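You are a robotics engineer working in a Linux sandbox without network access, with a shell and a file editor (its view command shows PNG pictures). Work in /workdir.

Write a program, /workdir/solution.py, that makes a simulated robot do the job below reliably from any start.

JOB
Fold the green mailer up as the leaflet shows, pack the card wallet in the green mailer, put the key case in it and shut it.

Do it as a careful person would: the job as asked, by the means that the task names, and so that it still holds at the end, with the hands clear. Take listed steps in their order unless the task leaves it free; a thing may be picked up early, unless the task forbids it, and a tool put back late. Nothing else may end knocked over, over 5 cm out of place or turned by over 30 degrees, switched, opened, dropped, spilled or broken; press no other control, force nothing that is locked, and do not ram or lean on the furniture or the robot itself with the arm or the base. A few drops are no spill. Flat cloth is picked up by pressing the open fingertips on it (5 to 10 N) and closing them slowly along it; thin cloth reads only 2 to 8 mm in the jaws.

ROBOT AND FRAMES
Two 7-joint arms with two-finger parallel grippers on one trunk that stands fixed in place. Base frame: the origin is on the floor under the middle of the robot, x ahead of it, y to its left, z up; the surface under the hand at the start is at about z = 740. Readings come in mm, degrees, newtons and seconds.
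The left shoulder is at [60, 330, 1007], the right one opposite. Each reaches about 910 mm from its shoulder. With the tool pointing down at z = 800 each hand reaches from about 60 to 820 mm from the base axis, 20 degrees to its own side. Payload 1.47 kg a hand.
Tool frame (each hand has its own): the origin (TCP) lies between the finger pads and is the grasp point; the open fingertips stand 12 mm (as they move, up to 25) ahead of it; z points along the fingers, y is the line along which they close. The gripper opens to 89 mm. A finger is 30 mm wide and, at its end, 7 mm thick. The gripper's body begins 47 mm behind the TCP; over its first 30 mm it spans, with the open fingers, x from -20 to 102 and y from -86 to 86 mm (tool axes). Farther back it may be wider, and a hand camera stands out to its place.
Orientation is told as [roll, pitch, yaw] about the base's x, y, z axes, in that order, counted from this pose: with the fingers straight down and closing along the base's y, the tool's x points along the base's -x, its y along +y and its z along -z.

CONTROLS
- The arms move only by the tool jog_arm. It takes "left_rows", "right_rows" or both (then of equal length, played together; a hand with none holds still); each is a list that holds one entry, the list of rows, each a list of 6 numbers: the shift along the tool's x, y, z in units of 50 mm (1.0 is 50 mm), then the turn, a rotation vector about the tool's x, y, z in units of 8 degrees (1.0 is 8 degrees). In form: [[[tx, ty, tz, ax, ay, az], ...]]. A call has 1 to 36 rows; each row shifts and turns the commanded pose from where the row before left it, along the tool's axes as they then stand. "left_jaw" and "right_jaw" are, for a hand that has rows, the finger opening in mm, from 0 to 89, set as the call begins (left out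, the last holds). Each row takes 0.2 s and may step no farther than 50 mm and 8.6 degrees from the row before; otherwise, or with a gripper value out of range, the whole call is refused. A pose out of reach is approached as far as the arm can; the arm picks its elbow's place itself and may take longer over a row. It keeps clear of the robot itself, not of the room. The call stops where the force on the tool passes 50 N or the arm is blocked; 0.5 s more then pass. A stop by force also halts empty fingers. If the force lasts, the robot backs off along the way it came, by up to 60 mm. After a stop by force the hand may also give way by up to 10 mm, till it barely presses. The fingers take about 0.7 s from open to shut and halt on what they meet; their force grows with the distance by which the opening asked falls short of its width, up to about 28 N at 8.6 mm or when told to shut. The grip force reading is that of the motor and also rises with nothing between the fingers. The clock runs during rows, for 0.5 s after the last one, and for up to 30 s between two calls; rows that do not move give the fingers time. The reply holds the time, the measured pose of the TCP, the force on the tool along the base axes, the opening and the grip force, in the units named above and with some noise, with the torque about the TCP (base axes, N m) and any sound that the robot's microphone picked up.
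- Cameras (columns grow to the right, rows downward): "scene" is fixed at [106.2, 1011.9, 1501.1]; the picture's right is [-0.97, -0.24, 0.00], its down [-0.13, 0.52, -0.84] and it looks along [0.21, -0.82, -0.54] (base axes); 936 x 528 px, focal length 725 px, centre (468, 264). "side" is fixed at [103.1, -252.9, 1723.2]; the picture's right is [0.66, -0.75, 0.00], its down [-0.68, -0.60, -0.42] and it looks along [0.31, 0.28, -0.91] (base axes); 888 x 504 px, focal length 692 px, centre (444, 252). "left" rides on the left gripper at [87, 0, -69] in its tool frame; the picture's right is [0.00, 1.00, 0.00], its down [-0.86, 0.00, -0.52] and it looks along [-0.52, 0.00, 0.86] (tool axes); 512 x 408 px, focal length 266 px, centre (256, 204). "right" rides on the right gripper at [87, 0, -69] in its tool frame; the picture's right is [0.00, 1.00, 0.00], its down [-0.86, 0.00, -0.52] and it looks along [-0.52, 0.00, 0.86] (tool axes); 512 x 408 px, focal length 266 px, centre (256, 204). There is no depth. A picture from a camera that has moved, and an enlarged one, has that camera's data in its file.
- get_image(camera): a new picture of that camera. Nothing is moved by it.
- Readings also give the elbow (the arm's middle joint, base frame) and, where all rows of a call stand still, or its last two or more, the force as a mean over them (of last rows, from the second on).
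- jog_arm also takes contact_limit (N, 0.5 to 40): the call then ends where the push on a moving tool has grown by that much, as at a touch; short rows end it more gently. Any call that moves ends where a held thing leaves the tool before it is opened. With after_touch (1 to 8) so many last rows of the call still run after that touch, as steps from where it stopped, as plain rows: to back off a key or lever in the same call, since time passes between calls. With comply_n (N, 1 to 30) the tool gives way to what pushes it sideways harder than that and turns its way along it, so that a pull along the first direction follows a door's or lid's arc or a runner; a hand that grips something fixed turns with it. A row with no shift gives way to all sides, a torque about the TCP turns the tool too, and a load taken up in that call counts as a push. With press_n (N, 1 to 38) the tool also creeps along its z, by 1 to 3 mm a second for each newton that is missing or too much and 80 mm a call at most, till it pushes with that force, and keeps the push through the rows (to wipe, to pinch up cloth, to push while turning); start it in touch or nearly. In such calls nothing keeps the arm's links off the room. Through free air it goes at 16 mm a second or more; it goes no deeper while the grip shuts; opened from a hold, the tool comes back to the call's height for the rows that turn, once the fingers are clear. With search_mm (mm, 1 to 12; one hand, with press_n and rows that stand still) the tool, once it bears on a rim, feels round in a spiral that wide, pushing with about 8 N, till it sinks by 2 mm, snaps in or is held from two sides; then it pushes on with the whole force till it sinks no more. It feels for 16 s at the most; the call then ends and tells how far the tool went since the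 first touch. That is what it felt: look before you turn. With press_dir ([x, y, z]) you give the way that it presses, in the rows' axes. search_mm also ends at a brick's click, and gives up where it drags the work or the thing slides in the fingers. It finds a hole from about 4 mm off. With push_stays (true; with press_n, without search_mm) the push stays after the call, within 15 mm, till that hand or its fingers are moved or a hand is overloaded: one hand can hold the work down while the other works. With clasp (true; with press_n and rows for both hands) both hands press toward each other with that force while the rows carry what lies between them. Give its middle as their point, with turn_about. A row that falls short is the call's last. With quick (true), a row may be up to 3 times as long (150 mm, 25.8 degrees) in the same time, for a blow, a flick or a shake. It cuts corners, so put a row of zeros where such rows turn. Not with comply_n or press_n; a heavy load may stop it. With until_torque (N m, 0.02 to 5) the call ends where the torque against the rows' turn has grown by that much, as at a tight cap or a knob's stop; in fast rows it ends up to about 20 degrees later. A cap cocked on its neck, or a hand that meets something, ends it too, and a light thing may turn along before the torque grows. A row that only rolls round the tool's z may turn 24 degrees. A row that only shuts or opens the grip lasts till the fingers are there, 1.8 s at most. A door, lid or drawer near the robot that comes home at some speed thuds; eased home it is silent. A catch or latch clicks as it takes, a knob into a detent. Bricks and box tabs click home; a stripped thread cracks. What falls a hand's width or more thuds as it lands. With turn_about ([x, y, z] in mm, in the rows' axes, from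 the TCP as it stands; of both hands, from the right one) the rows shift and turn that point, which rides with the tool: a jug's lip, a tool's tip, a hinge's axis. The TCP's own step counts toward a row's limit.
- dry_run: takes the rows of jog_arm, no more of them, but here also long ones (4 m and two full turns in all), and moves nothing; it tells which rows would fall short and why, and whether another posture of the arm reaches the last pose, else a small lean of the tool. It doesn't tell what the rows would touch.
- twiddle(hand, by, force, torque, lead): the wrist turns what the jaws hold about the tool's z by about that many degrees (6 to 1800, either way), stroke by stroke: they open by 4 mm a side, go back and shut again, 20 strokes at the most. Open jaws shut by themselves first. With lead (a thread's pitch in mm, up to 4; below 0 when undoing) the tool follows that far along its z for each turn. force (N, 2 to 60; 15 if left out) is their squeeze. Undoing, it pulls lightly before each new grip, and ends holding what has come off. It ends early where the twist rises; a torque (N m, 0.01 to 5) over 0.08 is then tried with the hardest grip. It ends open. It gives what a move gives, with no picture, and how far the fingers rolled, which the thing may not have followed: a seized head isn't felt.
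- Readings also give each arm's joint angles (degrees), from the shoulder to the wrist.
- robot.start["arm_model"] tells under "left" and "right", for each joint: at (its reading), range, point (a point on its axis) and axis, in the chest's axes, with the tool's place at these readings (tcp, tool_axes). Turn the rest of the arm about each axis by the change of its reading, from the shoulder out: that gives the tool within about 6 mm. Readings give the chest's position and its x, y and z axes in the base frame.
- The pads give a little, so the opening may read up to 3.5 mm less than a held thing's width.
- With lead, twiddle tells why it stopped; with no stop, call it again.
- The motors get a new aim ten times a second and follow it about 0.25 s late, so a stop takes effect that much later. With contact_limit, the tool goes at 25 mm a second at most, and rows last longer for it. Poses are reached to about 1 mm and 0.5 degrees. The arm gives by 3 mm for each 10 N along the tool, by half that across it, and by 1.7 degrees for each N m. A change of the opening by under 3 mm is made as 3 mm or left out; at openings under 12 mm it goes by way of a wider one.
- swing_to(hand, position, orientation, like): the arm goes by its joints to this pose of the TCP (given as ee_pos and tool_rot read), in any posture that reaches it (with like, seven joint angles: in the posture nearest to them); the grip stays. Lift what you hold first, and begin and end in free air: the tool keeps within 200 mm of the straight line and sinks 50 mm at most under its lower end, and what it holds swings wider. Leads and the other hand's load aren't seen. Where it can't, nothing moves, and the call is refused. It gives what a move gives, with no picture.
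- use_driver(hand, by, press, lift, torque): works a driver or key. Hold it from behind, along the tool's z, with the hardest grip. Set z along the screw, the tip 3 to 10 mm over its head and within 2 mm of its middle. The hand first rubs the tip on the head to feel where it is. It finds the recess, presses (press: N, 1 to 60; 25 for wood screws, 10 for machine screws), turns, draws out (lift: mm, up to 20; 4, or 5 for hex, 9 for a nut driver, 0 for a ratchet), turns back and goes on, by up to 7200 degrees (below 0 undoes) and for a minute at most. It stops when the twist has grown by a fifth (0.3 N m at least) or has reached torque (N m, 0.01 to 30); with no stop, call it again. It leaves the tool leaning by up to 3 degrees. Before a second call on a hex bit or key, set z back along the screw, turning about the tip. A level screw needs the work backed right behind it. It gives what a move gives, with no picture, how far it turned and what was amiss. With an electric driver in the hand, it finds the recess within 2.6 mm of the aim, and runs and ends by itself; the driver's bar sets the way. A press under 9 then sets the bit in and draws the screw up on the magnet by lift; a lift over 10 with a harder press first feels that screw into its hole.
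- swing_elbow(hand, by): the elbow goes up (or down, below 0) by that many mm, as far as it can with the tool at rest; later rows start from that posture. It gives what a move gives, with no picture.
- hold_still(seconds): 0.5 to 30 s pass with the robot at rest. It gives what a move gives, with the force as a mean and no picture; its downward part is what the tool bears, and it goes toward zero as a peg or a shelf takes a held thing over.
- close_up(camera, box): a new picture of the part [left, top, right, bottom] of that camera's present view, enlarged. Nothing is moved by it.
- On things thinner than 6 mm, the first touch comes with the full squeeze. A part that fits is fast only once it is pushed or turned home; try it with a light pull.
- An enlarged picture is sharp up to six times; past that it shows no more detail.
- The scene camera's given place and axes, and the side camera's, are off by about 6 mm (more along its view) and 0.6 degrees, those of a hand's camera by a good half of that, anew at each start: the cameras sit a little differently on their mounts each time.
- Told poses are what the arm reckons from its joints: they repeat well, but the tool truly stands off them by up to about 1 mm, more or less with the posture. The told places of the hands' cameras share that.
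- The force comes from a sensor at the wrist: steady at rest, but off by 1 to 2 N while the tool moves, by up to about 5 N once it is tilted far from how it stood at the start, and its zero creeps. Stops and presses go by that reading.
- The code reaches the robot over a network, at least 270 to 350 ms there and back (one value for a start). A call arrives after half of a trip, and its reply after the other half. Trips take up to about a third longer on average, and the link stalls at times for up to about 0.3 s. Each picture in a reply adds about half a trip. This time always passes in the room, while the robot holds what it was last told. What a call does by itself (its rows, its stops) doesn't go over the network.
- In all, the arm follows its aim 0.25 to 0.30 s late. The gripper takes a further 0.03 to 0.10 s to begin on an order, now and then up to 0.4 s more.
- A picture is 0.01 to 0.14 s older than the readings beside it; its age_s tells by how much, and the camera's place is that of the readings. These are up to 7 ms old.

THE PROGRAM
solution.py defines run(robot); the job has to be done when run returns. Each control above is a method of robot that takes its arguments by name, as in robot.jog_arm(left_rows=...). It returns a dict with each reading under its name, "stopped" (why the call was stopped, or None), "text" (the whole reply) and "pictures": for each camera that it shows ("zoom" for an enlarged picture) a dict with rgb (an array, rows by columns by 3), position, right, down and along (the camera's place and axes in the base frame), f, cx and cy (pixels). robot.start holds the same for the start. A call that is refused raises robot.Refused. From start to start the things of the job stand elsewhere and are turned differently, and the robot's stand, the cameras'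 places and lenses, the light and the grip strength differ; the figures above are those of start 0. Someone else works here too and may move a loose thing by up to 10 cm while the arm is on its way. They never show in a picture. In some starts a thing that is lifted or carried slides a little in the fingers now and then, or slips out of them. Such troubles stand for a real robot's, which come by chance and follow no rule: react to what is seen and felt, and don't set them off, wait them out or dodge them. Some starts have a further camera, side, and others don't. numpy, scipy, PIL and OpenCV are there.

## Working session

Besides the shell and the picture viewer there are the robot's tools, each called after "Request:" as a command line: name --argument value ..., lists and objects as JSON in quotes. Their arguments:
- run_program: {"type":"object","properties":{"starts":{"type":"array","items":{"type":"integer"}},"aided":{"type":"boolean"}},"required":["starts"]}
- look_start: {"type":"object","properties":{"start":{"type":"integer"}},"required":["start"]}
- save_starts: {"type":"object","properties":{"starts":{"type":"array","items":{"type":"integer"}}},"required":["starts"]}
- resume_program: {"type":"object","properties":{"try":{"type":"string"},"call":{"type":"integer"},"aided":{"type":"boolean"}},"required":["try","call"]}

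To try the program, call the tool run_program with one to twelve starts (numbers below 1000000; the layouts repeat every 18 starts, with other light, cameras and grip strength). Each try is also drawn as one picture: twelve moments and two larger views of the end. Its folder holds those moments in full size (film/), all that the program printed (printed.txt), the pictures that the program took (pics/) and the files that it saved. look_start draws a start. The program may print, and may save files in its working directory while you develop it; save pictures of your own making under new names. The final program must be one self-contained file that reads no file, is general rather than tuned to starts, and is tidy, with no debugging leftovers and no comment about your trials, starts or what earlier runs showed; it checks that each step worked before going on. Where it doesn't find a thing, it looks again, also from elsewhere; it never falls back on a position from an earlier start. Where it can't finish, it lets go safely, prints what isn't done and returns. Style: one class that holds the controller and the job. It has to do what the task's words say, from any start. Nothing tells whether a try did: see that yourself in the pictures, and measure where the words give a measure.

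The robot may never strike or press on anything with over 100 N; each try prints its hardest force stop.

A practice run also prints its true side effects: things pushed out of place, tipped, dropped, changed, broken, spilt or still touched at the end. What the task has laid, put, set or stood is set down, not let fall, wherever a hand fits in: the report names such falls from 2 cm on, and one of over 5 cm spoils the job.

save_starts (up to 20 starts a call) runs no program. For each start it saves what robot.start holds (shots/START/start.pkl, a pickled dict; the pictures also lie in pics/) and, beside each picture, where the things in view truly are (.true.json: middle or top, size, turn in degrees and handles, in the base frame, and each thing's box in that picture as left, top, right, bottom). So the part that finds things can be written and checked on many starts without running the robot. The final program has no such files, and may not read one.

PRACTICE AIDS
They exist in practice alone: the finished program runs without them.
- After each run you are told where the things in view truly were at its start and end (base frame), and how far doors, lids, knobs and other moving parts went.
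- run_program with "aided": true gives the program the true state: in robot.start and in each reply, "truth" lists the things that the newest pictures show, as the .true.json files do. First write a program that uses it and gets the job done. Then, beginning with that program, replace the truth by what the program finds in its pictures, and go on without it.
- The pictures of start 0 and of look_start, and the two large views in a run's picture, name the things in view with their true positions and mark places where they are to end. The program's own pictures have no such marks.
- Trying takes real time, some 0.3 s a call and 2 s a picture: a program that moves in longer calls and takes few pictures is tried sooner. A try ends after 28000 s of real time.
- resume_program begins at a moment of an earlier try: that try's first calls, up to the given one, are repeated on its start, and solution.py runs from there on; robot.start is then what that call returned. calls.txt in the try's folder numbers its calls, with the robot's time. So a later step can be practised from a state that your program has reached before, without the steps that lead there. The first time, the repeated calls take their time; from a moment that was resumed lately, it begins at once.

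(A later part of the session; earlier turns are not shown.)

View /tmp/a.png

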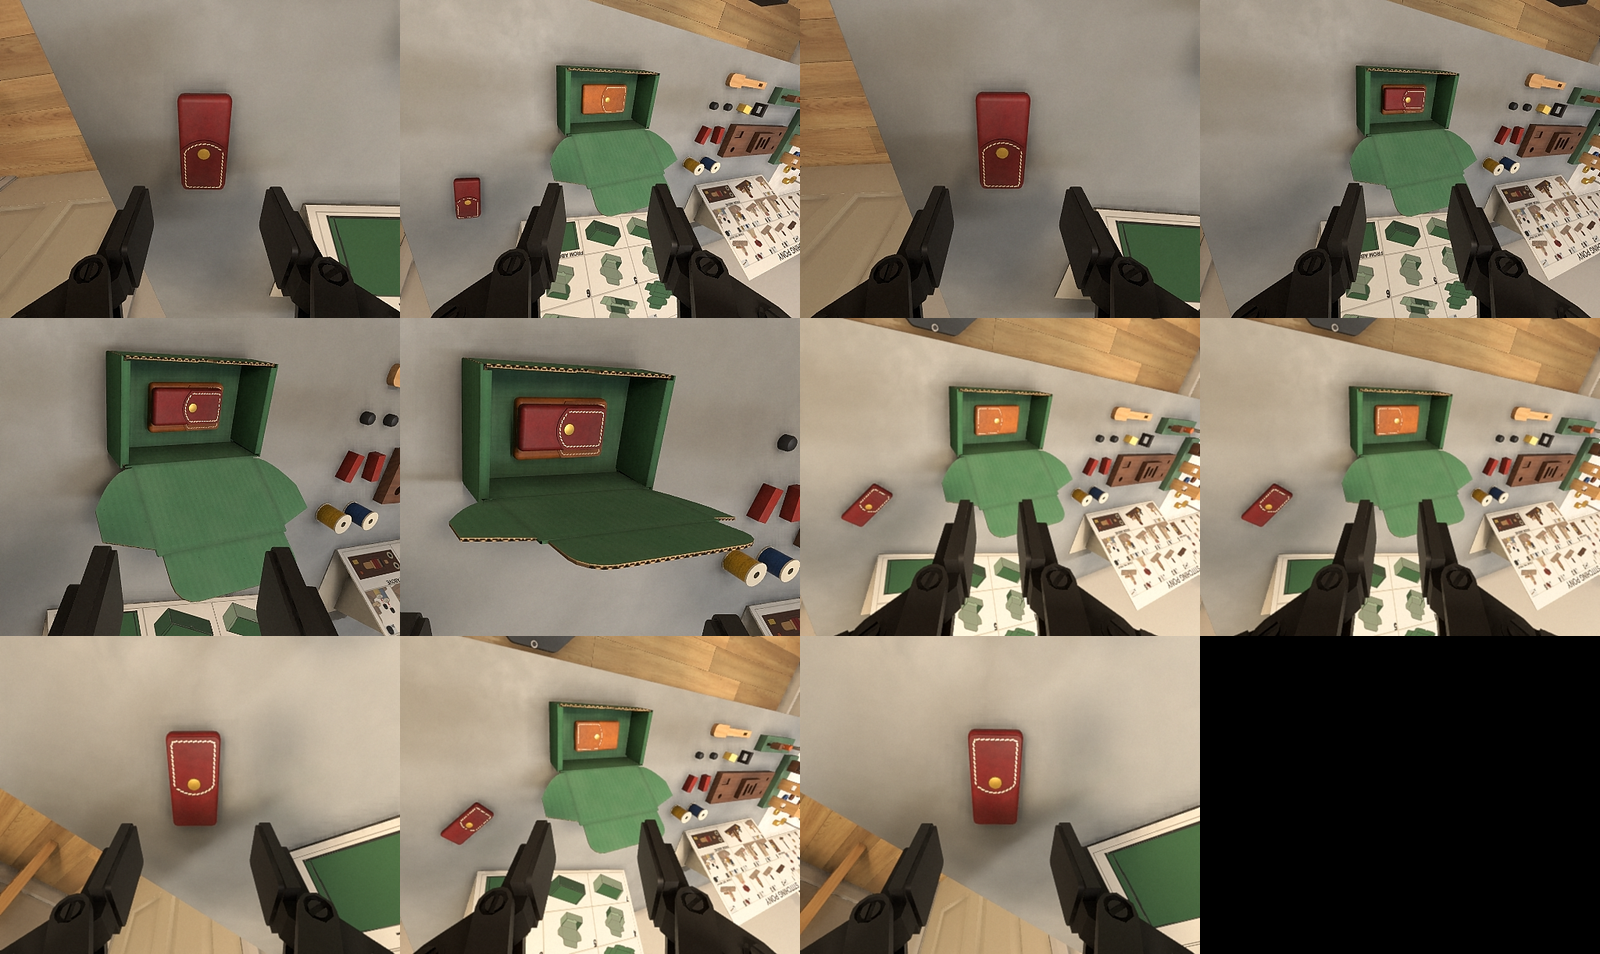

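```bash
cd /workdir && cmp solution.py runs/071_start104/solution.py && cmp solution.py runs/070_start115/solution.py && echo same; grep -n -i -E "truth|open\(|imwrite|imread|pickle|\.save|debug|TODO|trial|start ?[0-9]|earlier|practice" solution.py; grep -n -E "^(import|from|class) " solution.py; grep -n "print(" solution.py; sed -n 1,30p solution.py; for d in runs/070_start* runs/071_start*; do echo "$d: $(cat $d/printed.txt | cut -c1-110 | tr '\n' '|')"; done
```

```text
same
10:import itertools
11:import re
13:import cv2
14:import numpy as np
15:from scipy.spatial.transform import Rotation
123:class MailerJob:
440:                print("on the way up:", trouble)
1183:                print(f"while trying to {what}: {trouble}")
1290:                print(f"the {HANDS[side]} wall stands, but not both of its tabs were heard to click")
1320:            print("done: the mailer is folded, packed and shut")
1323:            print(f"{trouble}; not done:", ", ".join(what for what, _ in steps))
"""Folds the green mailer, packs the card wallet and the key case in it and shuts it.

Creased card springs back, so every panel is bent well past its place and held there while the
other hand holds the mailer.  After each stroke both hand cameras look, and a hinged model of the
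mailer is fitted to the pictures: that tells where it lies and whether the stroke worked.

Mailer axes (mm): origin on the table under the middle of the base, u toward the lid, v to the
left, z up.  Strokes are written for the left side and mirrored for the right one.
"""
import itertools
import re

import cv2
import numpy as np
from scipy.spatial.transform import Rotation

TABLE = 740.0
HIGH = 300.0                        # height over the table at which the hands swing
PLATE = 185.0                       # the fingertips keep this far ahead to clear the robot's base plate
REACH = 790.0                       # how far ahead an item can be picked up
NEAR = 170.0                        # within this of its middle the mailer may hide or prop up an item
SKIN = 1.5                          # half the thickness of the card
HANDS = {1: "left", -1: "right"}
DOWN = np.diag([-1.0, 1.0, -1.0])   # the tool's axes at zero roll, pitch and yaw
UP = np.array([0.0, 0.0, 1.0])
# where a hand is out of the other one's way
ASIDE = {hand: (np.array([400, 330 * side, TABLE + HIGH + 40]), DOWN) for side, hand in HANDS.items()}
# width, length and thickness; hue, its spread, and the least saturation of the leather
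ITEMS = {"card wallet": ((58, 96, 16), (23, 10, 0.52)), "key case": ((42, 88, 16), (0, 13, 0.38))}

runs/070_start103: done: the mailer is folded, packed and shut|
runs/070_start107: done: the mailer is folded, packed and shut|
runs/070_start109: done: the mailer is folded, packed and shut|
runs/070_start112: done: the mailer is folded, packed and shut|
runs/070_start113: done: the mailer is folded, packed and shut|
runs/070_start115: while trying to lay the key case in its place: stopped in row 6 (right hand): the held thing left the tool; th|done: the mailer is folded, packed and shut|
runs/071_start100: done: the mailer is folded, packed and shut|
runs/071_start101: done: the mailer is folded, packed and shut|
runs/071_start102: done: the mailer is folded, packed and shut|
runs/071_start104: while trying to lay the key case in its place: stopped in row 8 (right hand): the held thing left the tool; th|while trying to lay the key case in its place: stopped in row 5 (right hand): the held thing left the tool; th|done: the mailer is folded, packed and shut|
runs/071_start105: done: the mailer is folded, packed and shut|
runs/071_start106: done: the mailer is folded, packed and shut|
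```

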